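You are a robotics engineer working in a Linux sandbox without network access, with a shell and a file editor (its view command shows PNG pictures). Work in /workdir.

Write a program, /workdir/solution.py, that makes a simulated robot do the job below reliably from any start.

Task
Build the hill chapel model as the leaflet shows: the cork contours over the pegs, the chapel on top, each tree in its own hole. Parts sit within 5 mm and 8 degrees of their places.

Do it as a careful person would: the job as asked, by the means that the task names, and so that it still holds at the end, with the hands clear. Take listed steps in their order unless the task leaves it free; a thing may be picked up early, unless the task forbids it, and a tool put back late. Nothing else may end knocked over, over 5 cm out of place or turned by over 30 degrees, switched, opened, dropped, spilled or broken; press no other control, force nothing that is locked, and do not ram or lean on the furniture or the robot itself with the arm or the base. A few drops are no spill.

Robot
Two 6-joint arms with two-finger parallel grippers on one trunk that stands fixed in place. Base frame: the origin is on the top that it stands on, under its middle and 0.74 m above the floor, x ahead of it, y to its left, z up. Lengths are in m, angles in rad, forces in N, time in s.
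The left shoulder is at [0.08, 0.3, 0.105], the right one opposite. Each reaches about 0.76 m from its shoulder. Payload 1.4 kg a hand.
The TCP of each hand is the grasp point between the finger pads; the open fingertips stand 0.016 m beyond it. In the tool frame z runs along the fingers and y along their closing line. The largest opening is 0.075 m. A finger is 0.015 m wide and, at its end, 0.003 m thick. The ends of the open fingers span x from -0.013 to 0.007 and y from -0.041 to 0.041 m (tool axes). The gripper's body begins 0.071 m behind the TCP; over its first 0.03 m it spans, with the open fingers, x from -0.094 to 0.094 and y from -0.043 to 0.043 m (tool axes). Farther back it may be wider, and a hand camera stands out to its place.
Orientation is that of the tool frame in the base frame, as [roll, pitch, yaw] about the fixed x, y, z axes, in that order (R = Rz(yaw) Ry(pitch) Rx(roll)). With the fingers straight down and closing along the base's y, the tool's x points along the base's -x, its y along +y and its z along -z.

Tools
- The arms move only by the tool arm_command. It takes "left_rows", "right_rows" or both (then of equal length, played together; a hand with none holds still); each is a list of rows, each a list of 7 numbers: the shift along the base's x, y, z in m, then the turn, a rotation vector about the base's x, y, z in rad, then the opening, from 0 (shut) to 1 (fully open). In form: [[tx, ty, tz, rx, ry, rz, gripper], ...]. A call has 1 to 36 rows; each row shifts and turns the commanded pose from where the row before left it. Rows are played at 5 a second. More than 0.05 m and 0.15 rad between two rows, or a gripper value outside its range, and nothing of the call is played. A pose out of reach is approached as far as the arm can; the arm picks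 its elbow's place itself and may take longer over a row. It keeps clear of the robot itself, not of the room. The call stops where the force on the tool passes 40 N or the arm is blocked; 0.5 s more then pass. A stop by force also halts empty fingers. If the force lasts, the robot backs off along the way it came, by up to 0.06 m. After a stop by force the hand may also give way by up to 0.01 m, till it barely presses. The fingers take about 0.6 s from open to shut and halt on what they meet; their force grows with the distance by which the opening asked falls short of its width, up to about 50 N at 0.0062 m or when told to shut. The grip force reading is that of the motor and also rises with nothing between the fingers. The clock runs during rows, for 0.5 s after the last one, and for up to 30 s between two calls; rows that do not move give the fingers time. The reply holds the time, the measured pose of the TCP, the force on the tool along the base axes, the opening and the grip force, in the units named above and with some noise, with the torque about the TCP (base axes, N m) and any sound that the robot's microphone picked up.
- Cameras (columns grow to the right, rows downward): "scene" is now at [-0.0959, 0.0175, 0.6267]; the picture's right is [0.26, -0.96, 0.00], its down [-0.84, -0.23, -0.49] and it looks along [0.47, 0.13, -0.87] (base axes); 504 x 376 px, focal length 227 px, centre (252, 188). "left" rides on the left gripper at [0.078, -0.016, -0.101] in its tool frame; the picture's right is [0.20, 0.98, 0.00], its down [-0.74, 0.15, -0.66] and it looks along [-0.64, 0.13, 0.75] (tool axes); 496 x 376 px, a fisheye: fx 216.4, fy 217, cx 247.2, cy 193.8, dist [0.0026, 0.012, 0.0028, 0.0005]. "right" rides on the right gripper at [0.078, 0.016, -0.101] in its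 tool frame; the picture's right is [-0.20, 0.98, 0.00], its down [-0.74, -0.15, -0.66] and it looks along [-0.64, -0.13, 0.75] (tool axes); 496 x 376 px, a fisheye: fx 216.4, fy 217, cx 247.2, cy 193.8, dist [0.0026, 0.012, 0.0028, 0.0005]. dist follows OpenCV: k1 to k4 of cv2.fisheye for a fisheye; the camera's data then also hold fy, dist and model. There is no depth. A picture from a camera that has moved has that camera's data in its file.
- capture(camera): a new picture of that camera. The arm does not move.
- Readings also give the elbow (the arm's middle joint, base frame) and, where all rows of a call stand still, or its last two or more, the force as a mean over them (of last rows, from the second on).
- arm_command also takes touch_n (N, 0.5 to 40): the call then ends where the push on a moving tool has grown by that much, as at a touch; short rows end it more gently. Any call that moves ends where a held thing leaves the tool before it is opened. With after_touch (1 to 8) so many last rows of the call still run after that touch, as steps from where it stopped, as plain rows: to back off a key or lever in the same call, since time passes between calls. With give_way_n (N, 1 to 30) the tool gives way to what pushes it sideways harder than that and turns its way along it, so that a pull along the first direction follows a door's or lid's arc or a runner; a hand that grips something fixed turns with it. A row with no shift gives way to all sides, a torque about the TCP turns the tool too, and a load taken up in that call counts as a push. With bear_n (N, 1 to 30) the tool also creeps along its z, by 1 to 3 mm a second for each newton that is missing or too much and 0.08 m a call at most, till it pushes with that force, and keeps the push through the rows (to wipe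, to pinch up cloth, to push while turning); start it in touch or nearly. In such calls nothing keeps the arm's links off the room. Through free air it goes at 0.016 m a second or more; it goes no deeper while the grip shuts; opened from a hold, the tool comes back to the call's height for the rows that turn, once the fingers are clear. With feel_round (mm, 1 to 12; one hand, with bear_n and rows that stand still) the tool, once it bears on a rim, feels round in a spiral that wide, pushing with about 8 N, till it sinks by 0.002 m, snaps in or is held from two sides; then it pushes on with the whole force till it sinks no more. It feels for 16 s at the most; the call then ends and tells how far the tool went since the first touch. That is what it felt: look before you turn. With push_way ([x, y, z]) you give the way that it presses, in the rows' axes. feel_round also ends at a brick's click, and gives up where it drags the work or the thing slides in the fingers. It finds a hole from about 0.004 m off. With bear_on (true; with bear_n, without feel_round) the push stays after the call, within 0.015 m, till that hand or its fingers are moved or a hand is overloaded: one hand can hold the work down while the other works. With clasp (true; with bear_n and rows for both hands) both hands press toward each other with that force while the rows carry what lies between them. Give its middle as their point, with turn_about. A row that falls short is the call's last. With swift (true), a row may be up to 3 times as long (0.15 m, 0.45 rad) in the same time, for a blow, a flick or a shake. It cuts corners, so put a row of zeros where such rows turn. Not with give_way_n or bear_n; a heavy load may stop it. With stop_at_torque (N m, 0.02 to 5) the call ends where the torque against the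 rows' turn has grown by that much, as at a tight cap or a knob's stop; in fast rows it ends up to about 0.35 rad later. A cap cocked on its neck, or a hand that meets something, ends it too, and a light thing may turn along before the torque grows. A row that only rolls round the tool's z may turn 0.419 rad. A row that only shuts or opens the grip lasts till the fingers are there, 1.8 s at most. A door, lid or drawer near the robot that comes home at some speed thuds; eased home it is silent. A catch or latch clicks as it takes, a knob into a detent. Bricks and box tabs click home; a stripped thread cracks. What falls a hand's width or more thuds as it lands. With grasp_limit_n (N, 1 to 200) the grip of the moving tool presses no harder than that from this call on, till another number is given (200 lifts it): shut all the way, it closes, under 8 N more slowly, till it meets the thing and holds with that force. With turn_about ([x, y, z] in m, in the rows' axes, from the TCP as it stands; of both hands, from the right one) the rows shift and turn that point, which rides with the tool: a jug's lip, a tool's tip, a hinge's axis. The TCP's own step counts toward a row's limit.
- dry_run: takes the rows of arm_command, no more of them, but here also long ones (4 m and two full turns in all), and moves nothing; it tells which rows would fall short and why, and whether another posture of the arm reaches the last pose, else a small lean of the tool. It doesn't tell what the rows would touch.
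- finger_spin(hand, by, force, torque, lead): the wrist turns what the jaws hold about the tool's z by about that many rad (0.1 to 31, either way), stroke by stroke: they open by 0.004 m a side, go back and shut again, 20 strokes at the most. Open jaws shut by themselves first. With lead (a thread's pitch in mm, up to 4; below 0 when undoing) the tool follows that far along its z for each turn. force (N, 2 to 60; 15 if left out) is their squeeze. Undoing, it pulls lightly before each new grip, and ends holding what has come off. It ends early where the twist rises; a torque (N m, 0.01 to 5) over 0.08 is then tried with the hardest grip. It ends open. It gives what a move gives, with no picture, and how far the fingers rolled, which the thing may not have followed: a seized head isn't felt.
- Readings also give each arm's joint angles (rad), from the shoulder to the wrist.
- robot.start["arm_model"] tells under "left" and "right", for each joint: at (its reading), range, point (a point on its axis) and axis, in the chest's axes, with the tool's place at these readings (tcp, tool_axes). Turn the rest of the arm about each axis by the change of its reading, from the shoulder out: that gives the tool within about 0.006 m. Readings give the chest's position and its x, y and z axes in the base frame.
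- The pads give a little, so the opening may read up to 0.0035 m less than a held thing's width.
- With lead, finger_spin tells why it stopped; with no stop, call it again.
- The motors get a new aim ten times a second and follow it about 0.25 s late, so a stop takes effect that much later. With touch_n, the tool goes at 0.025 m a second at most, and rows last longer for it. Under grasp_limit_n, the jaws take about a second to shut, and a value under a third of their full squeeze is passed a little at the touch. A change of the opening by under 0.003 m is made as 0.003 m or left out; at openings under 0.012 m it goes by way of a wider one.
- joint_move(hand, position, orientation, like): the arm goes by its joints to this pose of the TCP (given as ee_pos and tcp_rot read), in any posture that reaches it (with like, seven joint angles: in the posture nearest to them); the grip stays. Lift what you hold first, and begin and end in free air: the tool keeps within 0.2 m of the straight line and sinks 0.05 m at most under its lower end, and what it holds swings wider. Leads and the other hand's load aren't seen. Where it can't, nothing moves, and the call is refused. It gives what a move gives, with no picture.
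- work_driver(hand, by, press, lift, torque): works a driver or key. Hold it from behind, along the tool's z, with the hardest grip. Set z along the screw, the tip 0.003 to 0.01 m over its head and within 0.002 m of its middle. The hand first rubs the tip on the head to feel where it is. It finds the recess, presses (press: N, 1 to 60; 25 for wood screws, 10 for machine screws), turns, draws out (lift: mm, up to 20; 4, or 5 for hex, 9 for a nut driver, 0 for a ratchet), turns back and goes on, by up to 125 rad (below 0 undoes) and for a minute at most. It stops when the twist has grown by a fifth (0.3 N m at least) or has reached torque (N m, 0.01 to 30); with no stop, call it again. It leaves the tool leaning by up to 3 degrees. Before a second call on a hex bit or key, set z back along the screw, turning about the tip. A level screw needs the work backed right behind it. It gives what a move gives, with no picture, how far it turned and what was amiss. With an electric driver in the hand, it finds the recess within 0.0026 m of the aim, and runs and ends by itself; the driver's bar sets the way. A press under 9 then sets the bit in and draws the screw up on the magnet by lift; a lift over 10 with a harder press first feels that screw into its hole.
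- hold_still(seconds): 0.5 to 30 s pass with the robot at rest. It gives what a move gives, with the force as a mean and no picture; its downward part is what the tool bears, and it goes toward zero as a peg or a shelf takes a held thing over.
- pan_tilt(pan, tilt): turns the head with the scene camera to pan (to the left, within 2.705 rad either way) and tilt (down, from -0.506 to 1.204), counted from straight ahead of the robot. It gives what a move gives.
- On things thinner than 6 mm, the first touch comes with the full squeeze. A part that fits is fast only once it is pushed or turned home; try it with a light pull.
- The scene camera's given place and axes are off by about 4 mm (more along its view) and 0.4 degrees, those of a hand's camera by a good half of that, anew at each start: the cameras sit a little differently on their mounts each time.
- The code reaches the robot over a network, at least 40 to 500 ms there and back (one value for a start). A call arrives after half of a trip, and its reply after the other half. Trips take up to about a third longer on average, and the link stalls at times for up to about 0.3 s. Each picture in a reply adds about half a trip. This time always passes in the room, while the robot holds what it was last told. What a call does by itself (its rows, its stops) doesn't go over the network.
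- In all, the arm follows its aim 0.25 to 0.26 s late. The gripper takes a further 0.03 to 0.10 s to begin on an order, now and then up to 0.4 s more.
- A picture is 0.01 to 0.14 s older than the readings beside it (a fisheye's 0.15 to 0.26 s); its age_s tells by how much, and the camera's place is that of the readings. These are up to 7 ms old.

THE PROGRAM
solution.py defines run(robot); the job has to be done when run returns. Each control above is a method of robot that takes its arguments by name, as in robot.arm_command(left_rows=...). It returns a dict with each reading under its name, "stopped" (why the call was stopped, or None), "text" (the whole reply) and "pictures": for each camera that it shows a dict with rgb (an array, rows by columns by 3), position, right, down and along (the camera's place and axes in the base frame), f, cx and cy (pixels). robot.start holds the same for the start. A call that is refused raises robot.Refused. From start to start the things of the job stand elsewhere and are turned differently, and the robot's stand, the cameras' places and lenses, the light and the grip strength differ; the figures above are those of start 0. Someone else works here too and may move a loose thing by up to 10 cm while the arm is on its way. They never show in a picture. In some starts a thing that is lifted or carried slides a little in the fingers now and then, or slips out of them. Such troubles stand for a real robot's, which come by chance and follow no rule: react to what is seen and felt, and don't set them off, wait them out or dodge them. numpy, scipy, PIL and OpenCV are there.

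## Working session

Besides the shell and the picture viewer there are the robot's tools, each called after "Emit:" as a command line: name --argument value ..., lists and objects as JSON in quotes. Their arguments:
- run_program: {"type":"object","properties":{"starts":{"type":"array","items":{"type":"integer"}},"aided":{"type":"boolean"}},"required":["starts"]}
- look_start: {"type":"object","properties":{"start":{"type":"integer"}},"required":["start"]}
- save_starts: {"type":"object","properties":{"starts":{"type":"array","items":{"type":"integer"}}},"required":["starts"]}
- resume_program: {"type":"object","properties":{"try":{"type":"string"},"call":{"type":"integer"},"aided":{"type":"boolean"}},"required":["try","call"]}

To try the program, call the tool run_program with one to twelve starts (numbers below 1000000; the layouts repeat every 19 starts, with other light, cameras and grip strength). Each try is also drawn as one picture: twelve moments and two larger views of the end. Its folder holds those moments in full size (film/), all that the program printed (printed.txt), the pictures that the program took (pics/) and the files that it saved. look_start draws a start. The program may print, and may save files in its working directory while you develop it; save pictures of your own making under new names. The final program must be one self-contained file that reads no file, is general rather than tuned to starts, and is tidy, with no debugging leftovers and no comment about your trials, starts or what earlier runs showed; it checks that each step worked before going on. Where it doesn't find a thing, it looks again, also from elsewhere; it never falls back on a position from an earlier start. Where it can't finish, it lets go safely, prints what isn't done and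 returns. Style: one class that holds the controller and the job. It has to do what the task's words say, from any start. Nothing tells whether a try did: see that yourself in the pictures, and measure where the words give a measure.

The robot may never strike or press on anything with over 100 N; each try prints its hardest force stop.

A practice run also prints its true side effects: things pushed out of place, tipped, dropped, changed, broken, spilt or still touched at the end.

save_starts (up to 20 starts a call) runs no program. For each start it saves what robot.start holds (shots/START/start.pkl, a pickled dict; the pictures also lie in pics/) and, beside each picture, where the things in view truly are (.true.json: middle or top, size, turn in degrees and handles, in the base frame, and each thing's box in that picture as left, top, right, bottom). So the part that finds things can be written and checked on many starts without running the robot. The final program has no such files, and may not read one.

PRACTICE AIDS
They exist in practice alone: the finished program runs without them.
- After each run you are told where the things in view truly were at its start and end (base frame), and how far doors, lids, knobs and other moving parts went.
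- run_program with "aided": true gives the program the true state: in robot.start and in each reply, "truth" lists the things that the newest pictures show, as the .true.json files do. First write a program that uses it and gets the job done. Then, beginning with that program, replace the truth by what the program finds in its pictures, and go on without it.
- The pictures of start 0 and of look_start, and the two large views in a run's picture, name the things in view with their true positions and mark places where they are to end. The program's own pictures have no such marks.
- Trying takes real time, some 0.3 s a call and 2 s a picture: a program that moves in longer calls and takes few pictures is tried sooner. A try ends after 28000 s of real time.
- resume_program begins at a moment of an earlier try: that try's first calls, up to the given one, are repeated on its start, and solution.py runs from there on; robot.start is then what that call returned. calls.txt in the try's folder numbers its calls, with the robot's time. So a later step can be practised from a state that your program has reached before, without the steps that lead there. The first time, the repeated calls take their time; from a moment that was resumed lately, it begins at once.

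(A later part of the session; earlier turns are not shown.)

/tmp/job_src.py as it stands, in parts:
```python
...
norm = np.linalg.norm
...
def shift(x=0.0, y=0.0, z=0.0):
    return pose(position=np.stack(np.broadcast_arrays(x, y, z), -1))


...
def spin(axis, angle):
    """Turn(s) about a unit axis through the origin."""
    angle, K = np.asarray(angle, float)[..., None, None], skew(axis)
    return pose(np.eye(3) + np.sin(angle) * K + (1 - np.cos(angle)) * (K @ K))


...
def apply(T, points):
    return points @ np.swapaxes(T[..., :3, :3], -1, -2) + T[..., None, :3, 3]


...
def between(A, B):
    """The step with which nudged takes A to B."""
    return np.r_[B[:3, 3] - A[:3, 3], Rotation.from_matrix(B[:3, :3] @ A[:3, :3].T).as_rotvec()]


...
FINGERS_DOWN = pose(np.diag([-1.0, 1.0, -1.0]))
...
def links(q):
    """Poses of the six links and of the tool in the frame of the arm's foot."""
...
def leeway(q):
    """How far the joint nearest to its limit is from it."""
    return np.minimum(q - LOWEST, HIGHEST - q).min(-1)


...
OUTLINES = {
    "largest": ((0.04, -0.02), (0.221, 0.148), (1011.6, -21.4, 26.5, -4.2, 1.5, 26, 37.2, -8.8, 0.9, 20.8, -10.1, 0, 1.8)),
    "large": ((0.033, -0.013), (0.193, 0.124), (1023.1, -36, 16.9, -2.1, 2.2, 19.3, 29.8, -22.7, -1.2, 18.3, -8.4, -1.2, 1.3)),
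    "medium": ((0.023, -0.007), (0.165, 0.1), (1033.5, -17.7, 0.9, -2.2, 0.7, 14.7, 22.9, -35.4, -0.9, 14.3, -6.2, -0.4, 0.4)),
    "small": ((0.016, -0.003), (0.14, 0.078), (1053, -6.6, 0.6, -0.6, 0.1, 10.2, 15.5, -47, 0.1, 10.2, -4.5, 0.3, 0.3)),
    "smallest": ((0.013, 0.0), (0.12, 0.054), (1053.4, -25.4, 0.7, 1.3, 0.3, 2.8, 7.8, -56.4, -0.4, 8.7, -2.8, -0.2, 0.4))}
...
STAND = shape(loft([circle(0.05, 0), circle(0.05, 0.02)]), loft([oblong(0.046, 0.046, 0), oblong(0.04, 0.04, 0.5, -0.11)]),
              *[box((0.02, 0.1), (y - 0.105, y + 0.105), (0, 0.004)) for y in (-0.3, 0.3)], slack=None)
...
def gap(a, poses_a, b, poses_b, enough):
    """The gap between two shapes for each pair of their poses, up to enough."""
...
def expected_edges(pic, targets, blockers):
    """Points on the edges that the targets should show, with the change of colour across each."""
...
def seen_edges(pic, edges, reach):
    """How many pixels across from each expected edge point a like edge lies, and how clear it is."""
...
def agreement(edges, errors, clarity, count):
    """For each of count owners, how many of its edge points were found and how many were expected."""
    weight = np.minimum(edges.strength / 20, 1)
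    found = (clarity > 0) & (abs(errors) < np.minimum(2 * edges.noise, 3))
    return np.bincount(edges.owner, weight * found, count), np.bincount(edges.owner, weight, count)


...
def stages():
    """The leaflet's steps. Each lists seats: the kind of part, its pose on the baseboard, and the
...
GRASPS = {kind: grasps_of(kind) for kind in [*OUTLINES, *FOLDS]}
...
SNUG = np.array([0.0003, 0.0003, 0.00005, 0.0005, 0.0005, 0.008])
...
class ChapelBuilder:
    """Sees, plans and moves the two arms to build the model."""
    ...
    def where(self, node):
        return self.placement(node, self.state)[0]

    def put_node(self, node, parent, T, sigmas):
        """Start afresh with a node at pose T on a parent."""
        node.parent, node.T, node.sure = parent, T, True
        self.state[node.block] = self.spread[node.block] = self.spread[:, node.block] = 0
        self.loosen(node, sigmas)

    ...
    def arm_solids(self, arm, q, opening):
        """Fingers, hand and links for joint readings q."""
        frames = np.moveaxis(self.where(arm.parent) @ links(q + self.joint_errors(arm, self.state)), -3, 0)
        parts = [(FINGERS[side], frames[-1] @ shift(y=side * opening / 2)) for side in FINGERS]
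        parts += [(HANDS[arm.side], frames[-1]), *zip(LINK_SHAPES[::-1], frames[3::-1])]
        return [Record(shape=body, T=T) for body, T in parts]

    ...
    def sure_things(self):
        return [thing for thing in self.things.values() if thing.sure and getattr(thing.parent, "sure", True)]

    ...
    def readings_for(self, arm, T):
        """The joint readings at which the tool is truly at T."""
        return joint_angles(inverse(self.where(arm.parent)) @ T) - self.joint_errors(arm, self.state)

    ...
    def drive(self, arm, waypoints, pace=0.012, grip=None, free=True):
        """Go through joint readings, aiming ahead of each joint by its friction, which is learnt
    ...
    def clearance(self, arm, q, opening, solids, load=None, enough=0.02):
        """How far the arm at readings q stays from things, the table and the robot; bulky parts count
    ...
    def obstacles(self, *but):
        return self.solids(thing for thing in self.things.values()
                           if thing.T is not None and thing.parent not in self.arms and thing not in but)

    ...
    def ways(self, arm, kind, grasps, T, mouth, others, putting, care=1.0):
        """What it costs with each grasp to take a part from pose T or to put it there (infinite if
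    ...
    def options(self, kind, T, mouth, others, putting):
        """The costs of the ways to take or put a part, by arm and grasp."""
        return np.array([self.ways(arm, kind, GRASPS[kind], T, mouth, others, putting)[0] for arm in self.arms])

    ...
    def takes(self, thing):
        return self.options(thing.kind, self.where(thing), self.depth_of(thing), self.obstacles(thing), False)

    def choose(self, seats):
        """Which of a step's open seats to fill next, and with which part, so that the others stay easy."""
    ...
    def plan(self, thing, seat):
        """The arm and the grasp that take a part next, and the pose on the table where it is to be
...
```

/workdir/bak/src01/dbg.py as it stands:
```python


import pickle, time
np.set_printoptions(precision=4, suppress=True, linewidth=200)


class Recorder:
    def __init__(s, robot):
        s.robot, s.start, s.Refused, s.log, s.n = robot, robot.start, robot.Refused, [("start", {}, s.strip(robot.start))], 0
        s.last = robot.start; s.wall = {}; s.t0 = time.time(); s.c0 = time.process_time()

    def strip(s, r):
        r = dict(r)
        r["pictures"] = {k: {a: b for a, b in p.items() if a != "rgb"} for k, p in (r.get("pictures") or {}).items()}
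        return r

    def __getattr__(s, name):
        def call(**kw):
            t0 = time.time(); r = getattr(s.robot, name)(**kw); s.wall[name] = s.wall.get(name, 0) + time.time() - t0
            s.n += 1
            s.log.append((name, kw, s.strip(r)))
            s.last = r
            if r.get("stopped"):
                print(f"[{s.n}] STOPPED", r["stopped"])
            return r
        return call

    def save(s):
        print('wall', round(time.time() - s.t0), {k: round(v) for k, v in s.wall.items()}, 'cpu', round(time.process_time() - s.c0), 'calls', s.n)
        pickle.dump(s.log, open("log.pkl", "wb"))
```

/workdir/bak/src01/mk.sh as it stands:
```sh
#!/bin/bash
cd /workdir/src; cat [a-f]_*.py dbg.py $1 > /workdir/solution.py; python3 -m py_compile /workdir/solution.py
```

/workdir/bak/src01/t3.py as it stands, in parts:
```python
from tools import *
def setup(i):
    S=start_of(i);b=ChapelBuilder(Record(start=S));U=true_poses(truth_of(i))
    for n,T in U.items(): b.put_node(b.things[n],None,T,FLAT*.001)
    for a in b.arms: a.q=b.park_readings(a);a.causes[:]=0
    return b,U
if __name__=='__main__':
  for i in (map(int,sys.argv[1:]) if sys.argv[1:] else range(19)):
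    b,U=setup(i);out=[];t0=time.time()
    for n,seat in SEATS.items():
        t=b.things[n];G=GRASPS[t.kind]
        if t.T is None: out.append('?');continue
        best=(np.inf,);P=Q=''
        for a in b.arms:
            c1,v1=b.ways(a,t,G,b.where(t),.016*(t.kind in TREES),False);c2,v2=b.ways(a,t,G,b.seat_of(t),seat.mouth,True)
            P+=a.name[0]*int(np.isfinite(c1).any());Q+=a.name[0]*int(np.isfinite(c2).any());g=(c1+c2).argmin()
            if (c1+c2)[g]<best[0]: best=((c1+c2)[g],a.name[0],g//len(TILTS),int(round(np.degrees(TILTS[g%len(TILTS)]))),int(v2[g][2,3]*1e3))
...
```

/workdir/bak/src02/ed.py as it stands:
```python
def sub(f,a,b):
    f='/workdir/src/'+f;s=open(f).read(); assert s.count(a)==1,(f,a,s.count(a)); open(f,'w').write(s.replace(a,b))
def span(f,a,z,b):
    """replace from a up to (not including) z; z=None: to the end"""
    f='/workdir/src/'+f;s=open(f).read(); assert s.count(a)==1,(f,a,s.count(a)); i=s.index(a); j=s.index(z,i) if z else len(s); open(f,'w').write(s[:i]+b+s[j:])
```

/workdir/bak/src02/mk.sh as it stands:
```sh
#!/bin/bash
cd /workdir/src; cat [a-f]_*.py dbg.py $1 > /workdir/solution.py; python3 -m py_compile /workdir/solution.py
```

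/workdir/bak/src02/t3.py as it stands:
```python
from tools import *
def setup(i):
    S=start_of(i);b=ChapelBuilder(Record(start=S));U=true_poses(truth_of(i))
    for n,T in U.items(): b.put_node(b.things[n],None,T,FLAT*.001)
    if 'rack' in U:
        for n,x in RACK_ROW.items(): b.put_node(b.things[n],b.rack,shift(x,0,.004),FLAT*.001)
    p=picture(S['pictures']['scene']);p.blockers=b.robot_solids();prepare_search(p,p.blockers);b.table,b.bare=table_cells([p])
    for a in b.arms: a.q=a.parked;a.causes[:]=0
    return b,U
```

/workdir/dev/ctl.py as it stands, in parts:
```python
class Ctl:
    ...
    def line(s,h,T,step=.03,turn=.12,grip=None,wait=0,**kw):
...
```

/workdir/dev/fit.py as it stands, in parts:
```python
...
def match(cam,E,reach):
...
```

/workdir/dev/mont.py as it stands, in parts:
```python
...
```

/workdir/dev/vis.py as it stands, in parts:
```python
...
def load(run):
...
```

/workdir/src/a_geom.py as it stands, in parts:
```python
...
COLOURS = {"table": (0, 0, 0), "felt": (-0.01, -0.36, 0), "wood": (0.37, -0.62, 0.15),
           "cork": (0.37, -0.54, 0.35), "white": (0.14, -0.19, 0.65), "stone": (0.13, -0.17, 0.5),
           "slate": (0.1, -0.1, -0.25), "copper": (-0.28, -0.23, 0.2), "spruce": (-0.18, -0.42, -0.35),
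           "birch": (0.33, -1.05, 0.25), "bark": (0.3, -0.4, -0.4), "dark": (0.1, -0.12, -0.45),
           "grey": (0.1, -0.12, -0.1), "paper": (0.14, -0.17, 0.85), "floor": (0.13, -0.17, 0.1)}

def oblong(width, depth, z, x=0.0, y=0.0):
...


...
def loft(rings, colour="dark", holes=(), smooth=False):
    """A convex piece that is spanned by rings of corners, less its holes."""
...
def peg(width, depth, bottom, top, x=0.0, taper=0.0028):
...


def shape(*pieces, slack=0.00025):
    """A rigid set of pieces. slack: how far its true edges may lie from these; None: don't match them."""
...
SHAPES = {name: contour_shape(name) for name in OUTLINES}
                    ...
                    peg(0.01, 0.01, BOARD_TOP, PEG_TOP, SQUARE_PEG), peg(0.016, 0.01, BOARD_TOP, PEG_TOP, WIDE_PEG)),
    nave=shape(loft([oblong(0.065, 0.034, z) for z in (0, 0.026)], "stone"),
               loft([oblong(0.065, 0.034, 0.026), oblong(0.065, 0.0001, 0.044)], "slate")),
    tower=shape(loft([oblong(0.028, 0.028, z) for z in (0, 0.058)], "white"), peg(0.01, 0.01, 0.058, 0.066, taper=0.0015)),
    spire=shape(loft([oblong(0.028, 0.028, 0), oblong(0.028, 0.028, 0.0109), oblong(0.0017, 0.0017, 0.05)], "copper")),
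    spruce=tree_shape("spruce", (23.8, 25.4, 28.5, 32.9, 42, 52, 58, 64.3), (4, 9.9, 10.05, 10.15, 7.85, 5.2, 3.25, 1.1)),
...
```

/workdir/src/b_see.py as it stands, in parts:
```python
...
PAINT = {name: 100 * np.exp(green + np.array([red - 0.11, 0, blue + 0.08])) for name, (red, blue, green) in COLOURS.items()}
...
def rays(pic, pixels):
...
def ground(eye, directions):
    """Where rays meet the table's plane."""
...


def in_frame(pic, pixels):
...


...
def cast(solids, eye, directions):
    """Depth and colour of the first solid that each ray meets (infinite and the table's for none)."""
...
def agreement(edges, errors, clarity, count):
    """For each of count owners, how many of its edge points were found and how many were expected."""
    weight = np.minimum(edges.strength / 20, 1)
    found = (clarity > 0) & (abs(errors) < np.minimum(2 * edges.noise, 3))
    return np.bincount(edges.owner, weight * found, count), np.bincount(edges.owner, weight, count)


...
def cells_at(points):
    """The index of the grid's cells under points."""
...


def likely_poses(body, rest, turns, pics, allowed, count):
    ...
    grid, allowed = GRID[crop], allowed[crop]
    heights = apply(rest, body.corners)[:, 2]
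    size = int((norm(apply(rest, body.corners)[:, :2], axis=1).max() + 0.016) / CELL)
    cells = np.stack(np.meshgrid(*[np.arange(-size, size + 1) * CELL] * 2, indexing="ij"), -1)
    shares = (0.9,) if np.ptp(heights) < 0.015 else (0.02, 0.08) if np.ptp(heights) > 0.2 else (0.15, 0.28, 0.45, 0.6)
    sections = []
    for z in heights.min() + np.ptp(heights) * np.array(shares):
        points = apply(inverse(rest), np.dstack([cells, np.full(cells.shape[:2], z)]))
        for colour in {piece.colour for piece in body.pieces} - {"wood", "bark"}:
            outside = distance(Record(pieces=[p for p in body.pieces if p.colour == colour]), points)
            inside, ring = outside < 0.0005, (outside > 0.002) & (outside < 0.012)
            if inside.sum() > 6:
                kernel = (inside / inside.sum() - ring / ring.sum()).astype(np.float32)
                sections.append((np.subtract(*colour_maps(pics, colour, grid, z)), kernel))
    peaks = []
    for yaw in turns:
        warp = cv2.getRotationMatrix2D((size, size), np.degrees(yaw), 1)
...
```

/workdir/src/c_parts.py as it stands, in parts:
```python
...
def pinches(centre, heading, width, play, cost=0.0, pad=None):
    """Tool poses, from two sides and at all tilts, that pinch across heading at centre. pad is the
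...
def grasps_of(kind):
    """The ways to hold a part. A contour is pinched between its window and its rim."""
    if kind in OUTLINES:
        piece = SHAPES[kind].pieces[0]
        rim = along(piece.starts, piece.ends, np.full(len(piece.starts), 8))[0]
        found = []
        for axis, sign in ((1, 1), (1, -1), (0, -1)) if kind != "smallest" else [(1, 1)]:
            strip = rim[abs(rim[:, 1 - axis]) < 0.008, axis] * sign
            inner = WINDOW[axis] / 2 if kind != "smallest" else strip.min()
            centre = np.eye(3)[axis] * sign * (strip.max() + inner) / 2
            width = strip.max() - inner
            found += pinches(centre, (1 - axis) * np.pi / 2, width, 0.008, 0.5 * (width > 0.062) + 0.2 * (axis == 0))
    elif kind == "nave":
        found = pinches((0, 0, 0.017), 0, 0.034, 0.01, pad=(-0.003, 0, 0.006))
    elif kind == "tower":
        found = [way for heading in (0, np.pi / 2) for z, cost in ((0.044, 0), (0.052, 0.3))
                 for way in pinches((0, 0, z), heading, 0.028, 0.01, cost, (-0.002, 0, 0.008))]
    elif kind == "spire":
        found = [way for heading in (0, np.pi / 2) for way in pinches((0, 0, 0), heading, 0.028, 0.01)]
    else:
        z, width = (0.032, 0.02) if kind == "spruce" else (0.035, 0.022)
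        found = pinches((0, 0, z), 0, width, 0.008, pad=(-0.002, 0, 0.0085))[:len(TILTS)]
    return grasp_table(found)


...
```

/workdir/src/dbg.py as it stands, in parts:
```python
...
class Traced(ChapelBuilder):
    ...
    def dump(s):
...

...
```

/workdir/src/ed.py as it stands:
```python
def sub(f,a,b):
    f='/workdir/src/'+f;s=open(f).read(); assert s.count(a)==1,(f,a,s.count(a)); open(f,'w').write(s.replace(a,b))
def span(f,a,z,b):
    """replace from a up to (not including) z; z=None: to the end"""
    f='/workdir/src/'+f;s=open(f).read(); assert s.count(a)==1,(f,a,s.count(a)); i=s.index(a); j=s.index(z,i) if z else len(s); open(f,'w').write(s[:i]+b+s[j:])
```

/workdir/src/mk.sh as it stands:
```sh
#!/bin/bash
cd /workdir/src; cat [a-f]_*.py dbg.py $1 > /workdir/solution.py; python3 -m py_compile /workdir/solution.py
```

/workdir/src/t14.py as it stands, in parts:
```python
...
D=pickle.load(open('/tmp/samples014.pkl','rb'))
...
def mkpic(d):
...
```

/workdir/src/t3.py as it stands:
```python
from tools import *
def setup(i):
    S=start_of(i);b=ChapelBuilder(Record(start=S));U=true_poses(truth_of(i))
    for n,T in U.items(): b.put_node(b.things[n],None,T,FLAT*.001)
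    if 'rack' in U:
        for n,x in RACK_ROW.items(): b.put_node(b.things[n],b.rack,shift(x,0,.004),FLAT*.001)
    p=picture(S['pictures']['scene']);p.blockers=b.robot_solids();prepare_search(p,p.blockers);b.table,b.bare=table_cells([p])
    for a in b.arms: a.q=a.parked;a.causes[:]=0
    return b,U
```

```bash
cd /workdir/src; export OMP_NUM_THREADS=1; python3 - <<'E'
from ed import *
span('a_geom.py','    nave=shape(','    spire=shape','''    nave=shape(loft([oblong(0.061, 0.03, 0), oblong(0.0636, 0.033, 0.0015), oblong(0.0636, 0.033, 0.026)], "stone"),
               loft([oblong(0.065, 0.034, 0.026), oblong(0.065, 0.0001, 0.044)], "slate"),
               *[loft([oblong(0.0058, 0.0332, z, x) for z in (0.009, 0.022)], "glass") for x in (-0.0216, -0.0072, 0.0072, 0.0216)]),
    tower=shape(loft([oblong(0.028, 0.028, z) for z in (0, 0.058)], "white"), peg(0.01, 0.01, 0.058, 0.066, taper=0.0015),
                *[loft([oblong(*size, z) for z in (0.04, 0.052)], "glass") for size in ((0.006, 0.0282), (0.0282, 0.006))]),
''')
sub('a_geom.py','"floor": (0.13, -0.17, 0.1)}','"floor": (0.13, -0.17, 0.1),\n           "glass": (0.15, -0.2, -1)}')
sub('b_see.py','- {"wood", "bark"}','- {"wood", "bark", "glass"}')
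sub('c_parts.py','pinches((0, 0, 0.017), 0, 0.034,','pinches((0, 0, 0.017), 0, 0.033,')
E
cat > t17.py <<'E'
from t14 import *
names=list(PAINT);real=dict(PAINT)
for k,n in enumerate(names): PAINT[n]=np.array([k+1.,1,0])
R={}
for d in D[::2]:
    p=mkpic(d);px=np.stack(np.meshgrid(np.arange(0,p.rgb.shape[1],3),np.arange(0,376,3)),-1)*1.;dr=rays(p,px)
    dep,col=cast([Record(shape=SHAPES[n.split()[0]],T=U) for n,U in d['S'].items()]+p.blockers,p.T[:3,3],dr.reshape(-1,3));col=col.reshape(px.shape[:2]+(3,));dep=dep.reshape(px.shape[:2])
    k=np.round(col[...,0]/col[...,1])-1;g=ground(p.T[:3,3],dr);k[np.isinf(dep)&~p.table[cells_at(g)]]=names.index('floor');sh=col[...,1]
    ok=in_frame(p,px)&(cv2.erode(np.float32(k+sh/2),np.ones((3,3)))==cv2.dilate(np.float32(k+sh/2),np.ones((3,3))))&((k!=names.index('floor'))|(dr[...,2]<-.2))
    l=np.log(cv2.blur(p.rgb,(3,3))[::3,::3]+1);t=np.stack([l[...,0]-l[...,1],l[...,2]-l[...,1],l[...,1]],-1)
    if (ok&(k==0)).sum()<200: continue
    ref=np.median(t[ok&(k==0)],0)
    for j,n in enumerate(names):
        for lab,m in(('top',sh>.95),('slope',(sh>.7)&(sh<=.95)),('wall',(sh>.5)&(sh<=.7))):
            m=ok&(k==j)&m
            if m.sum()>6: R.setdefault((n,lab),[]).append(np.median(t[m],0)-ref-[0,0,np.log(np.median(sh[m]))])
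np.set_printoptions(precision=2)
for (n,lab),v in sorted(R.items()):
    v=np.array(v);print('%-7s %-5s %3d'%(n,lab,len(v)),COLOURS[n],np.median(v,0),'green 10/90',np.percentile(v[:,2],[10,90]))
E
python3 t17.py; python3 t14.py .35 | egrep 'nave|tower'
```

```text
birch   slope   1 (0.33, -1.05, 0.25) [ 0.37 -1.3   0.13] green 10/90 [0.13 0.13]
birch   top     1 (0.33, -1.05, 0.25) [ 0.36 -1.23  0.05] green 10/90 [0.05 0.05]
birch   wall   16 (0.33, -1.05, 0.25) [ 0.37 -1.27 -0.1 ] green 10/90 [-0.28  0.06]
copper  slope  80 (-0.28, -0.23, 0.2) [-0.29 -0.27  0.06] green 10/90 [-0.34  0.35]
copper  wall   43 (-0.28, -0.23, 0.2) [-0.31 -0.27 -0.01] green 10/90 [-0.56  0.22]
cork    top   243 (0.37, -0.54, 0.35) [ 0.41 -0.56  0.08] green 10/90 [-0.28  0.37]
cork    wall  122 (0.37, -0.54, 0.35) [ 0.43 -0.61  0.02] green 10/90 [-0.39  0.29]
dark    slope  20 (0.1, -0.12, -0.45) [ 0.13 -0.13 -0.62] green 10/90 [-1.14  0.23]
dark    top    45 (0.1, -0.12, -0.45) [ 0.13 -0.14 -0.34] green 10/90 [-0.61  0.11]
dark    wall  266 (0.1, -0.12, -0.45) [ 0.15 -0.19 -0.69] green 10/90 [-0.87 -0.43]
felt    top   227 (-0.01, -0.36, 0) [-0.01 -0.36 -0.2 ] green 10/90 [-0.4   0.11]
felt    wall   93 (-0.01, -0.36, 0) [-0.05 -0.38 -0.35] green 10/90 [-0.54 -0.17]
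floor   top   259 (0.13, -0.17, 0.1) [ 0.16 -0.19 -0.27] green 10/90 [-0.6  -0.02]
glass   wall   43 (0.15, -0.2, -1) [ 0.18 -0.17 -0.98] green 10/90 [-1.25 -0.67]
grey    top   148 (0.1, -0.12, -0.1) [ 0.11 -0.12 -0.17] green 10/90 [-0.47 -0.03]
grey    wall  163 (0.1, -0.12, -0.1) [ 0.06 -0.13 -1.1 ] green 10/90 [-1.36 -0.52]
paper   slope  67 (0.14, -0.17, 0.85) [ 0.15 -0.18  0.79] green 10/90 [0.64 0.88]
paper   wall   56 (0.14, -0.17, 0.85) [ 0.14 -0.18  0.86] green 10/90 [0.4  1.08]
slate   slope  99 (0.1, -0.1, -0.25) [ 0.11 -0.1  -0.41] green 10/90 [-0.79 -0.21]
slate   wall   17 (0.1, -0.1, -0.25) [ 0.11 -0.1  -0.31] green 10/90 [-0.76 -0.21]
spruce  slope   3 (-0.18, -0.42, -0.35) [-0.21 -0.46 -0.54] green 10/90 [-0.75 -0.54]
spruce  wall   16 (-0.18, -0.42, -0.35) [-0.19 -0.48 -0.52] green 10/90 [-0.89 -0.34]
stone   wall   68 (0.13, -0.17, 0.5) [ 0.17 -0.23  0.47] green 10/90 [0.29 0.77]
table   top   266 (0, 0, 0) [0. 0. 0.] green 10/90 [0. 0.]
white   top    15 (0.14, -0.19, 0.65) [ 0.15 -0.19  0.01] green 10/90 [-0.22  0.44]
white   wall  114 (0.14, -0.19, 0.65) [ 0.15 -0.21  0.46] green 10/90 [0.21 0.7 ]
wood    wall   35 (0.37, -0.62, 0.15) [ 0.51 -0.77 -0.4 ] green 10/90 [-0.78  0.17]
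tower      n  91 [0.5  0.7  0.88] false [0.09 0.2  0.24] worst [291 303 261 285  63]
nave       n  90 [0.25 0.48 0.76] false [0.06 0.16 0.28] worst [399 312 411 261 237]
```

```bash
cd /workdir/src; export OMP_NUM_THREADS=1; cat > t18.py <<'E'
from t14 import *
def paint(c,g): r,b,_=COLOURS[c];COLOURS[c]=(r,b,g);PAINT[c]=100*np.exp(g+np.array([r-.11,0,b+.08]))
P=[(mkpic(d),d) for d in D[::4]]
def score(kinds):
    v=[]
    for p,d in P:
        S={n:Record(shape=SHAPES[n.split()[0]],T=T) for n,T in d['S'].items()};tg=[s for n,s in S.items() if n.split()[0] in kinds];bl=[s for n,s in S.items() if n.split()[0] not in kinds]
        if not tg: continue
        ed=expected_edges(p,tg,p.blockers+bl)
        if not len(ed.owner): continue
        er,cl=seen_edges(p,ed,np.maximum(2,2.5*ed.noise));f,e=agreement(ed,er,cl,len(tg));v+=list((f/np.maximum(e,1))[e>15])
    return '%.2f/%.3f n%d'%(np.percentile(v,10),np.mean(v),len(v))
for c,kinds,vals in(('floor',('nave','tower','spire'),(.1,-.1,-.25,-.4)),('slate',('nave',),(-.1,-.25,-.4,-.55)),('stone',('nave',),(.2,.35,.5,.65)),('white',('tower',),(.35,.5,.65)),('birch',('birch',),(.25,.1,-.05)),('grey',('rack',),(-.1,-.3)),('felt',('baseboard',),(0,-.15,-.3)),('cork',tuple(OUTLINES),(.35,.2,.05))):
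    r=[]
    for v in vals: paint(c,v);r.append(score(kinds))
    best=vals[int(np.argmax([float(x.split('/')[1].split()[0]) for x in r]))];paint(c,best);print(c,list(zip(vals,r)),flush=True)
E
time python3 t18.py
```

```text
floor [(0.1, '0.62/0.823 n196'), (-0.1, '0.68/0.828 n198'), (-0.25, '0.67/0.823 n197'), (-0.4, '0.65/0.818 n198')]
slate [(-0.1, '0.60/0.757 n69'), (-0.25, '0.56/0.747 n70'), (-0.4, '0.50/0.725 n70'), (-0.55, '0.48/0.715 n70')]
stone [(0.2, '0.55/0.718 n69'), (0.35, '0.58/0.740 n69'), (0.5, '0.60/0.757 n69'), (0.65, '0.54/0.739 n70')]
white [(0.35, '0.70/0.843 n72'), (0.5, '0.71/0.847 n72'), (0.65, '0.72/0.852 n75')]
birch [(0.25, '0.74/0.835 n151'), (0.1, '0.67/0.835 n151'), (-0.05, '0.69/0.837 n151')]
grey [(-0.1, '0.68/0.849 n104'), (-0.3, '0.67/0.837 n103')]
felt [(0, '0.64/0.816 n123'), (-0.15, '0.63/0.807 n123'), (-0.3, '0.61/0.780 n123')]
cork [(0.35, '0.54/0.833 n445'), (0.2, '0.56/0.845 n444'), (0.05, '0.58/0.852 n445')]
real	0m30.101s
user	0m28.940s
sys	0m1.001s
```

```bash
cd /workdir/src; export OMP_NUM_THREADS=1; python3 - <<'E'
from ed import *
sub('a_geom.py','"floor": (0.13, -0.17, 0.1)','"floor": (0.14, -0.18, -0.1)')
sub('a_geom.py','"slate": (0.1, -0.1, -0.25)','"slate": (0.1, -0.1, -0.15)')
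sub('a_geom.py','"cork": (0.37, -0.54, 0.35)','"cork": (0.39, -0.55, 0.25)')
E
python3 t14.py .35; python3 - <<'E'
from ed import *
sub('b_see.py','np.minimum(2 * edges.noise, 3)','np.clip(2 * edges.noise, 1.1, 3)')
E
python3 t14.py .35
```

```text
.35
baseboard  n 161 [0.58 0.63 0.82] false [0.12 0.39 0.51] worst [ 27 201   9 117 258]
largest    n 150 [0.64 0.73 0.96] false [0.04 0.21 0.36] worst [303  60 483 306 510]
small      n 116 [0.46 0.5  0.85] false [0.1  0.25 0.74] worst [432 513 102 438 501]
smallest   n 109 [0.02 0.26 0.96] false [0.09 0.3  0.58] worst [321 525 333  48 447]
rack       n 135 [0.54 0.67 0.87] false [0.09 0.16 0.22] worst [399  57 261 288  81]
spruce     n 292 [0.63 0.77 0.95] false [0.02 0.12 0.37] worst [243 204  27 480 249]
birch      n 199 [0.53 0.71 0.83] false [0.03 0.08 0.14] worst [393 177 381 504 336]
tower      n  93 [0.5  0.69 0.87] false [0.11 0.22 0.26] worst [291  72 261 285 303]
nave       n  90 [0.46 0.63 0.78] false [0.07 0.18 0.29] worst [312 282 426 399  84]
large      n 106 [0.22 0.49 0.87] false [0.03 0.16 0.21] worst [273 300 186 411 297]
medium     n  96 [0.51 0.67 0.94] false [0.07 0.25 0.4 ] worst [273 300 510 411 525]
spire      n  69 [0.57 0.78 0.92] false [0.05 0.27 0.46] worst [468 249 252  66 363]
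leaflet    n  73 [0.49 0.52 0.93] false [0.27 0.49 0.69] worst [381 339 495 354 489]
.35
baseboard  n 161 [0.64 0.67 0.88] false [0.15 0.45 0.61] worst [180   3 402 258 342]
largest    n 150 [0.67 0.76 0.97] false [0.05 0.26 0.44] worst [ 60 483 306 267 273]
small      n 116 [0.46 0.5  0.85] false [0.13 0.32 0.74] worst [432 513 102 438 501]
smallest   n 109 [0.02 0.26 0.97] false [0.13 0.35 0.66] worst [321 525 333  48 447]
rack       n 135 [0.58 0.67 0.89] false [0.11 0.21 0.31] worst [399  57 288  81 255]
spruce     n 292 [0.69 0.82 0.96] false [0.02 0.17 0.45] worst [204  27 249 243  57]
birch      n 199 [0.56 0.74 0.86] false [0.03 0.11 0.18] worst [393 177 381 336 504]
tower      n  93 [0.61 0.76 0.9 ] false [0.15 0.27 0.36] worst [ 72 285 303 255 423]
nave       n  90 [0.46 0.63 0.82] false [0.08 0.23 0.39] worst [312 282 426  84  81]
large      n 106 [0.22 0.49 0.87] false [0.04 0.17 0.25] worst [273 300 186 411 297]
medium     n  96 [0.51 0.68 0.95] false [0.07 0.27 0.42] worst [273 300 510 411 525]
spire      n  69 [0.61 0.82 0.95] false [0.06 0.27 0.61] worst [468 249 252  66 108]
leaflet    n  73 [0.49 0.52 0.93] false [0.27 0.49 0.69] worst [381 339 495 354 489]
```

```bash
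cd /workdir/src; export OMP_NUM_THREADS=1; python3 - <<'E'
from ed import *
sub('b_see.py','np.clip(2 * edges.noise, 1.1, 3)','np.minimum(2 * edges.noise, 3)')
E
cat > t19.py <<'E'
from t3 import *
# best take of each part, with the earlier parts gone, with and without skewed pinches
def skewed(kind,a):
    G=GRASPS[kind];out=[]
    for s in(1,-1):
        tip=apply(G.T,np.array([[-.002,0,.01]]))[:,0]*[1,1,0]
        out.append(Record(T=shift(*tip.T)@spin(Z,s*a)@shift(*-tip.T)@G.T,width=G.width/np.cos(a)+.016*np.tan(a),play=G.play*.8,cost=G.cost))
    return out
for i in map(int,sys.argv[1:]):
    b,U=setup(i);line=[]
    for st in b.stages[:-1]:
        for seat in st:
            t=b.things[seat.kind];T=b.where(t);oth=b.obstacles(t)
            c=[min(b.ways(a,t.kind,G,T,0,oth,False)[0].min() for a in b.arms for G in GG) for GG in([GRASPS[t.kind]],)]
            if c[0]>2.5: c+=[min(b.ways(a,t.kind,G,T,0,oth,False)[0].min() for a in b.arms for G in skewed(t.kind,x)) for x in (.2,.4)]+[b.options(t.kind,T,0,[],False).min()]
            line.append(t.name+' '+'/'.join('%.1f'%x for x in c));b.put_node(t,b.board,seat.T,SNUG);seat.part=t
    print(i,' | '.join(line),flush=True)
E
(python3 t19.py 0 1 2 3 4 5 6 7 8 > /tmp/a.txt &  python3 t19.py 9 10 11 12 13 14 15 16 17 18 > /tmp/b.txt; wait); cat /tmp/a.txt /tmp/b.txt
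```

```text
0 largest 0.6 | large 0.6 | medium 0.6 | small 1.1 | smallest 0.6 | nave 0.6 | tower 0.5 | spire 1.0
1 largest inf/inf/inf/inf | large 0.7 | medium 1.0 | small 1.4 | smallest 0.9 | nave 0.4 | tower 0.3 | spire 0.9
2 largest 0.7 | large 0.8 | medium 0.6 | small 1.4 | smallest 0.6 | nave 0.6 | tower 0.5 | spire 0.9
3 largest 0.7 | large 0.6 | medium 0.6 | small 2.9/1.2/inf/1.0 | smallest 0.6 | nave 0.5 | tower 0.4 | spire 0.8
4 largest 0.7 | large 0.6 | medium 0.6 | small 1.6 | smallest 0.6 | nave 0.6 | tower 0.5 | spire 1.1
5 largest 0.7 | large 0.7 | medium 0.6 | small 1.4 | smallest 0.6 | nave 0.4 | tower 1.0 | spire 1.1
6 largest 0.8 | large 0.8 | medium 0.6 | small 1.3 | smallest 0.6 | nave 0.6 | tower 0.6 | spire 1.0
7 largest 0.7 | large 0.6 | medium 0.6 | small 1.1 | smallest 0.6 | nave 0.5 | tower 0.4 | spire 1.1
8 largest 0.7 | large 0.6 | medium 0.6 | small 1.2 | smallest 0.6 | nave 0.5 | tower 0.4 | spire 0.8
9 largest 0.7 | large 0.7 | medium 0.6 | small inf/inf/inf/1.4 | smallest 0.6 | nave 0.6 | tower 0.4 | spire 0.8
10 largest 0.6 | large 0.6 | medium 0.6 | small 1.6 | smallest 0.6 | nave 0.4 | tower 0.4 | spire 0.8
11 largest 0.7 | large 0.6 | medium 0.6 | small inf/1.6/inf/1.1 | smallest 0.6 | nave 0.6 | tower 0.6 | spire 0.7
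12 largest 0.7 | large 0.8 | medium 0.6 | small 0.8 | smallest 0.6 | nave 0.6 | tower 0.5 | spire 2.3
13 largest 0.6 | large 0.6 | medium 0.6 | small inf/inf/inf/1.3 | smallest 0.6 | nave 0.5 | tower 0.5 | spire 1.0
14 largest inf/inf/inf/inf | large 0.6 | medium 0.9 | small inf/inf/inf/1.1 | smallest inf/inf/inf/inf | nave 0.4 | tower 0.4 | spire inf/inf/inf/0.8
15 largest 0.7 | large 0.6 | medium 0.6 | small 2.0 | smallest 0.6 | nave 0.5 | tower 0.6 | spire 0.9
16 largest 0.6 | large 0.8 | medium 0.6 | small 1.2 | smallest 0.6 | nave 0.5 | tower 0.5 | spire 0.8
17 largest 0.7 | large 0.8 | medium 0.6 | small 1.1 | smallest 0.6 | nave 0.5 | tower 0.6 | spire 0.8
18 largest 0.6 | large 0.8 | medium 0.6 | small 1.1 | smallest 0.6 | nave 0.5 | tower 0.9 | spire 1.1
```

```bash
cd /workdir/src; export OMP_NUM_THREADS=1; cat > t20.py <<'E'
from t3 import *
def full(b):
    m=b.bare.copy()
    for t in b.sure_things():
        if t.kind in GRASPS:
            flat=apply(b.where(t),t.shape.corners);f=cv2.fillConvexPoly(np.zeros(m.shape,np.uint8),cv2.convexHull(np.int32(np.c_[cells_at(flat)[::-1]])),1);m|=b.table&(cv2.dilate(f,np.ones((9,9)))>0)
    b.bare=m
if __name__=='__main__':
  for i in map(int,sys.argv[1:]):
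    b,U=setup(i);full(b);line=[];t0=time.time()
    for st in b.stages[:-1]:
        for _ in st:
            t,seat=b.choose([s for s in st if not s.part]);p=b.plan(t,seat)
            if p is None:
                bl=[o.name for o in b.things.values() if o is not t and o.T is not None and norm(b.where(o)[:2,3]-b.where(t)[:2,3])<.4 and np.isfinite(b.options(t.kind,b.where(t),0,b.obstacles(t,o),False).min())]
                line.append('%s NOPLAN take %.1f blockers %s'%(t.name,b.takes(t).min(),bl))
            elif p[2] is not None: line.append(t.name+' relay %s'%p[2][:2,3].round(2))
            b.put_node(t,b.board,seat.T,SNUG);seat.part=t
    print(i,' | '.join(line),'%.0fs'%(time.time()-t0),flush=True)
E
(python3 t20.py 1 3 4 5 9  > /tmp/a.txt &  python3 t20.py 11 13 14 15 18 > /tmp/b.txt; wait); cat /tmp/a.txt /tmp/b.txt
```

```text
1 largest NOPLAN take inf blockers [] | medium relay [ 0.22 -0.08] | small relay [0.29 0.07] | smallest relay [ 0.26 -0.08] 7s
3 smallest relay [ 0.34 -0.05] 4s
4 small relay [0.55 0.5 ] | smallest relay [ 0.31 -0.08] | spire relay [ 0.43 -0.  ] 6s
5 small relay [0.26 0.04] | spire relay [0.38 0.02] 6s
9 small NOPLAN take inf blockers [] | smallest relay [ 0.34 -0.03] 4s
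11 small NOPLAN take inf blockers ['tower'] 3s
13 small NOPLAN take inf blockers [] | tower relay [ 0.43 -0.  ] | spire relay [0.38 0.02] 7s
14 largest NOPLAN take inf blockers [] | medium relay [ 0.22 -0.05] | small NOPLAN take inf blockers ['tower'] | smallest NOPLAN take inf blockers [] | spire NOPLAN take inf blockers ['large'] 5s
15 small relay [ 0.24 -0.03] 4s
18 large relay [0.14 0.09] | small relay [ 0.24 -0.  ] | smallest relay [ 0.26 -0.05] | tower relay [0.48 0.02] 9s
```

```bash
cd /workdir/src; python3 - <<'E'
import pickle,glob,collections,re
L=pickle.load(open('/workdir/runs/014_start17/log.pkl','rb'))
for n in range(44,53):
    r=L[n][2];print(n,L[n][0],[k for k in r if not k.startswith(('left','right'))] if n==47 else '');print('   ',' // '.join(l for l in r['text'].split('\n') if not re.match(r'(left|right)_|time|chest|head',l))[:700])
C=collections.Counter()
for f in glob.glob('/workdir/runs/01[34]*/log.pkl'):
    for name,kw,r in pickle.load(open(f,'rb')):
        if name=='arm_command':
            for l in r['text'].split('\n'):
                if not re.match(r'(left|right)_|time|chest|head',l): C[re.sub(r'-?\d+\.?\d*','#',l)[:200]]+=1
for k,v in C.most_common(20): print(v,k)
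E
sed -n '/ 39 /,/ 52 /p' ../runs/014_start17/log.txt | cut -c1-200 | head -24
```

```text
44 capture 
    taken
45 arm_command 
    left joints allow a turn about the tool's z of: [0.349, -2.094]
46 capture 
    taken
47 arm_command ['stopped', 'text', 'time', 'chest position', 'chest axes', 'head pan, tilt', 'truth', 'pictures']
    left joints allow a turn about the tool's z of: [0.349, -2.094]
48 arm_command 
    left joints allow a turn about the tool's z of: [0.349, -2.094]
49 arm_command 
    left joints allow a turn about the tool's z of: [0.349, -2.094]
50 arm_command 
    left joints allow a turn about the tool's z of: [2.269, -2.094]
51 capture 
    taken
52 arm_command 
    left joints allow a turn about the tool's z of: [2.269, -2.094]
2525 left joints allow a turn about the tool's z of: [#, #]
480 right joints allow a turn about the tool's z of: [#, #]
2 stopped in row # (left hand): the held thing left the tool; the commanded pose is now the measured one
1 left hand out of reach, approached as far as the arm can: row # (row #: the arm would meet the robot's body; short by # m and # rad)
1 heard: thud
 19    39       glide -2.9 0.5 -0.5 0.2 0.5 -0.0 F [ 2. -2.  0.] open 34.7
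 20    39       look 0.90 largest 342/354 | upd 0.1 0.0 -0.1 0.1 -0.0 0.1 | off -2.8 -0.9 67.9 0.1 0.4 -0.2
 22    41       settle -2.8 -0.9 2.9 0.1 0.4 -0.2 => -0.5 -0.6 0.6 0.3 0.1 -0.2 n 2 F [ 0. -2. -0.]
 23    41       look 0.91 largest 342/354 | upd 0.0 -0.0 -0.0 -0.0 0.0 0.0 | off -0.8 -0.4 65.2 0.3 0.2 -0.1
 25    43       settle -0.8 -0.4 0.7 0.3 0.2 -0.1 => 0.3 0.2 0.1 0.5 0.2 0.1 n 2 F [ 1. -0. -0.]
 26    44       settle 0.3 0.2 6.6 0.5 0.2 0.1 => 0.2 -0.2 -1.2 0.6 0.0 0.0 n 1 F [ 1. -1.  1.]
 27    45       glide 0.1 0.2 0.3 0.5 -0.2 -0.0 F [ 3. -2.  1.] open 34.7
 28    45       look 0.89 largest 316/332 | upd 0.1 0.0 -0.0 0.0 0.0 0.0 | off -0.2 -0.2 46.4 0.4 -0.2 -0.6
 29    47       glide 0.5 -0.2 1.9 0.2 -0.4 -0.0 F [-0. -1.  0.] open 34.7
 31    50     glide 1.5 -0.2 0.8 0.1 -0.4 0.4 F [-4.  3. -3.] open 43.7
 32    50     look 0.86 largest 236/271 | upd 0.0 -1.1 -0.1 0.4 -0.0 0.1 | off 0.2 0.0 -0.1 -0.1 -0.2 0.2
 32    50 mount large large at (0.000, 0.000)
 32    50   plan left at [-38.8   2.4  18.5] z [-0.  -0.1 -1. ] spot None
 32    50   take left large
 33    58     travel left True [-90.4 -15.2 125.3  62.4  -0.9 -12.8] err [ -8.4   2.2  -6.   -5.7   8.4 -16.8]
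 34    58     look 0.82 large 322/350 nave 13/71 | upd -1.6 0.1 -0.2 -0.2 -0.2 -0.0
 35    60     glide -0.8 0.4 23.7 -0.4 -0.4 0.3 F [-0. -1.  1.] open 66.7
 36    60     look 0.79 LOST large LOST nave | upd 0.0 0.6 0.1 0.0 -0.1 0.1
 38    63     glide -0.4 -2.1 22.0 -0.3 -0.1 -0.3 F [ 0. -0. -2.] open 66.7
 39    63     look 0.85 | upd -0.0 0.2 0.3 0.0 -0.0 0.2
 39    63   take -> False
 39    63   find large
 40    63     look 0.87 | upd -0.1 0.0 -0.0 0.0 0.0 0.0
 40    63     search large False
```

```bash
cd /workdir/src; sed -n '/ 40    63     search/,/^ 70/p' ../runs/014_start17/log.txt | cut -c1-200 | head -44; python3 - <<'E'
from tools import *
L=pickle.load(open('/workdir/runs/014_start17/log.pkl','rb'))
for n,(name,kw,r) in enumerate(L[:62]):
    if n>32 and name=='arm_command': print(n,np.array(r['left_ee_pos']),np.array(r['left_joint angles']),np.array(kw.get('left_rows',[[0]*7]))[:,:3].sum(0),r['text'].split('\n')[0][:150] if 'reach' in r['text'] else '',[l for l in r['text'].split('\n') if 'allow' in l][0][-16:])
for n in (32,34,36,40,44):
    print(n,[(t['centre'],t['yaw']) for t in L[n][2].get('truth',[]) if 'large ' in t['name']])
E
```

```text
 40    63     search large False
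 41    66     travel left True [-61.3  -5.   93.9  79.   -2.1   3.3] err [  -3.4   22.9 -112.    79.7    5.7   -7.8]
 42    66     look 0.90 | upd -0.0 -0.1 -0.0 0.1 0.0 -0.0
 42    66     search large 148.9 76.0 0.0 0.0 0.0 12.4
 42    66   plan left at [-38.8   1.5  18.8] z [-0.  -0.2 -1. ] spot None
 42    66   take left large
 43    70     travel left True [-80.3  -9.4 120.6  56.2  -1.6  -1.5] err [ -5.5   8.8 -89.2  90.1   7.1  -9.9]
 44    70     look 0.92 large 305/335 | upd 0.5 -0.2 0.1 0.1 0.0 -0.1
 45    72     glide -0.6 0.6 21.6 -0.5 -0.1 0.1 F [-0. -0.  1.] open 66.7
 46    72     look 0.93 large 369/384 | upd 0.2 1.3 -0.1 -0.1 -0.1 -0.2
 48    74     settle -1.8 0.0 21.6 -0.5 -0.1 -0.1 => -1.2 3.0 18.4 -0.0 -0.2 -0.5 n 2 F [0. 0. 1.]
 50    77     glide 0.5 -1.8 18.8 -0.2 -0.2 -0.3 F [ 1.  0. -2.] open 66.7
 51    77     look 0.91 large 273/304 tower 18/32 | upd -0.3 0.0 -0.5 -0.0 -0.0 0.1
 51    77   take -> False
 51    77   plan left at [-38.8   1.5  18.8] z [-0.  -0.2 -1. ] spot None
 51    77   take left large
 52    79     travel left True [-80.4  -9.5 120.6  56.3  -1.4  -1.5] err [  0.5 -12.4 -62.7  75.7  -0.5  -2.4]
 53    79     look 0.94 large 329/340 | upd 0.9 0.3 0.3 0.0 0.0 -0.1
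 54    81     glide -0.1 3.6 16.4 0.1 -0.0 0.3 F [-1. -0.  2.] open 66.7
 55    81     look 0.93 large 367/382 | upd 0.0 0.7 0.2 0.0 -0.1 -0.1
 57    83     settle -0.7 3.6 16.6 0.2 -0.0 0.2 => -0.8 5.9 12.4 0.9 0.4 0.1 n 2 F [-1.  1.  1.]
 59    86     glide 0.8 -1.7 13.9 0.4 -0.1 -0.0 F [ 0. -0. -3.] open 66.7
 60    86     look 0.91 large 277/309 | upd 0.3 0.2 0.0 -0.0 0.0 0.0
 60    86   take -> False
 60    86   plan left at [-38.8   1.5  18.8] z [-0.  -0.2 -1. ] spot None
 60    86   take left large
 61    88     travel left True [-80.3  -9.5 120.6  56.3  -1.4  -1.5] err [  1.5   4.1 -40.3  55.4   4.3  -6.4]
 62    88     look 0.94 large 332/345 | upd 0.5 -0.5 -0.1 0.1 0.0 0.0
 63    90     glide -2.0 6.6 10.7 0.7 0.2 0.0 F [ 0. -0.  2.] open 66.7
 64    90     look 0.93 large 356/369 | upd -0.1 0.2 0.1 0.1 -0.0 0.1
 66    92     settle -2.3 6.6 10.7 0.7 0.1 0.2 => -1.3 7.1 5.8 2.0 -0.0 0.5 n 2 F [-0.  3. -1.]
 68    95     glide 0.0 -1.8 11.5 0.4 0.1 -0.5 F [ 1.  1. -3.] open 66.7
 69    95     look 0.92 large 289/314 | upd 0.2 -0.7 0.2 0.1 0.0 0.1
 69    95   take -> False
 69    95   plan left at [-38.8   1.5  18.8] z [-0.  -0.2 -1. ] spot None
 69    95   take left large
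 70    96     travel left True [-80.5  -9.5 120.6  56.3  -1.5  -1.5] err [  0.9   5.5 -37.7  47.1  -1.7   5.9]
33 [0.0453 0.1065 0.0893] [ 1.587 -0.262  0.     2.18   1.084  1.564  0.241] [-0.2825 -0.139  -0.084 ]  : [2.443, -1.92]
35 [0.0441 0.1058 0.0572] [ 1.593 -0.234  0.     2.288  0.949  1.566  0.244] [-0.002  -0.0023 -0.057 ] time: 59.6 of: [0.0, -1.92]
37 [0.0441 0.1058 0.0571] [ 1.593 -0.234  0.     2.288  0.948  1.566  0.244] [0. 0. 0.]  of: [0.0, -1.92]
38 [0.0454 0.1079 0.1461] [ 1.588 -0.267  0.     1.957  1.311  1.566  0.236] [0.0017 0.0009 0.0962]  : [2.443, -1.92]
41 [0.1766 0.0791 0.2107] [ 1.073 -0.065  0.     1.527  1.459  1.541 -0.049] [ 0.131  -0.0276  0.0608]   [2.094, -2.269]
43 [0.0941 0.0641 0.1093] [ 1.407 -0.155  0.     2.016  1.072  1.552  0.037] [-0.0823 -0.0126 -0.104 ]   [2.269, -2.094]
45 [0.093  0.0613 0.0556] [ 1.41  -0.129  0.     2.21   0.831  1.546  0.033] [-0.0013 -0.0044 -0.0545]   [0.349, -2.094]
47 [0.0937 0.0622 0.0544] [ 1.408 -0.129  0.     2.215  0.829  1.548  0.03 ] [ 0.0018  0.0017 -0.0013]   [0.349, -2.094]
48 [0.0935 0.0635 0.0527] [ 1.41  -0.129  0.     2.222  0.826  1.548  0.024] [-0.0004  0.0005 -0.0017]   [0.349, -2.094]
49 [0.0935 0.0636 0.0527] [ 1.41  -0.129  0.     2.222  0.826  1.548  0.024] [0. 0. 0.]   [0.349, -2.094]
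50 [0.0949 0.0681 0.1383] [ 1.403 -0.183  0.     1.925  1.175  1.548  0.014] [0.0013 0.0027 0.0934]   [2.269, -2.094]
52 [0.0939 0.0676 0.1077] [ 1.403 -0.176  0.     2.04   1.058  1.546  0.03 ] [-0.0019  0.0002 -0.0404]   [2.269, -2.094]
54 [0.0944 0.0646 0.0503] [ 1.403 -0.122  0.     2.225  0.822  1.546  0.031] [ 0.     -0.0021 -0.0566]   [0.349, -2.094]
56 [0.094  0.0666 0.0465] [ 1.403 -0.117  0.     2.238  0.815  1.548  0.035] [-0.0001  0.0012 -0.0016]   [0.349, -2.094]
57 [0.0939 0.0666 0.0462] [ 1.4   -0.115  0.     2.238  0.815  1.539  0.026] [-0.0003  0.0004 -0.0017]   [0.349, -2.094]
58 [0.0939 0.0666 0.0462] [ 1.4   -0.115  0.     2.238  0.815  1.539  0.026] [0. 0. 0.]   [0.349, -2.094]
59 [0.0955 0.0704 0.1272] [ 1.391 -0.168  0.     1.955  1.157  1.541  0.017] [0.0031 0.0027 0.0899]   [2.269, -2.094]
61 [0.0949 0.0688 0.0983] [ 1.4   -0.162  0.     2.065  1.037  1.55   0.031] [-0.0016 -0.0008 -0.0368]   [2.269, -2.094]
32 [([0.129, 0.116, 0.005], 14.0)]
34 [([0.129, 0.116, 0.005], 14.0)]
36 [([0.176, 0.071, 0.005], 13.0)]
40 [([0.176, 0.071, 0.005], 13.0)]
44 [([0.176, 0.071, 0.005], 13.0)]
```

```bash
cd /workdir/src; export OMP_NUM_THREADS=1; python3 - <<'E'
import pickle
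L=pickle.load(open('/workdir/runs/014_start17/log.pkl','rb'));print([l for l in L[35][2]['text'].split('\n') if 'reach' in l])
E
cat > x4.py <<'E'


def run(robot):
    b = ChapelBuilder(robot); rng = np.random.default_rng(0); out = []
    for arm in b.arms: b.drive(arm, [arm.parked], 0.04)
    while len(out) < 520:
        arm = b.arms[len(out) % 2]; foot = arm.parent.T
        if len(out) < 320: p = np.array([rng.uniform(-0.02, 0.2), arm.side * rng.uniform(-0.1, 0.2), rng.choice([0.012, 0.012, 0.08, 0.16])])
        else:
            a, r = rng.uniform(-1.2, 1.2), rng.uniform(0.08, 0.22); p = foot[:3, 3] + (r * np.cos(a), r * np.sin(a), rng.choice([0.012, 0.012, 0.08]))
        facing = np.arctan2(*(p - foot[:3, 3])[1::-1])
        T = shift(*p) @ spin(Z, facing + rng.uniform(-1.9, 1.9)) @ spin(Y, -rng.uniform(-0.55, 0.6)) @ FINGERS_DOWN
        q = b.readings_for(arm, T[None])
        if leeway(q)[0] < 0.03: continue
        c = b.clearance(arm, q, 0.06, [], None, 0.06)[0]
        hand = b.arm_solids(arm, q, 0.06); fixed = [Record(shape=STAND, T=np.eye(4))] + hand[-2:]
        g = min(gap(s.shape, s.T, o.shape, o.T, 0.08)[0] for s in hand[:3] for o in fixed)
        if not -0.02 < g < 0.06: continue
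        start = foot @ links(arm.command)[-1]; up = shift(z=0.1) @ T
        r = robot.dry_run(**{arm.name + "_rows": [[*between(start, up).tolist(), 0.8], [*between(up, T).tolist(), 0.8]]})
        out.append((arm.name, T, q[0], g, r["text"]))
    pickle.dump(out, open("probe.pkl", "wb"))
    for o in out[:6]: print(o[3], o[4][:300])
E
./mk.sh x4.py
```

```text
["left hand out of reach, approached as far as the arm can: row 3 (row 3: the arm would meet the robot's body; short by 0.009 m and 0.0 rad)"]
```

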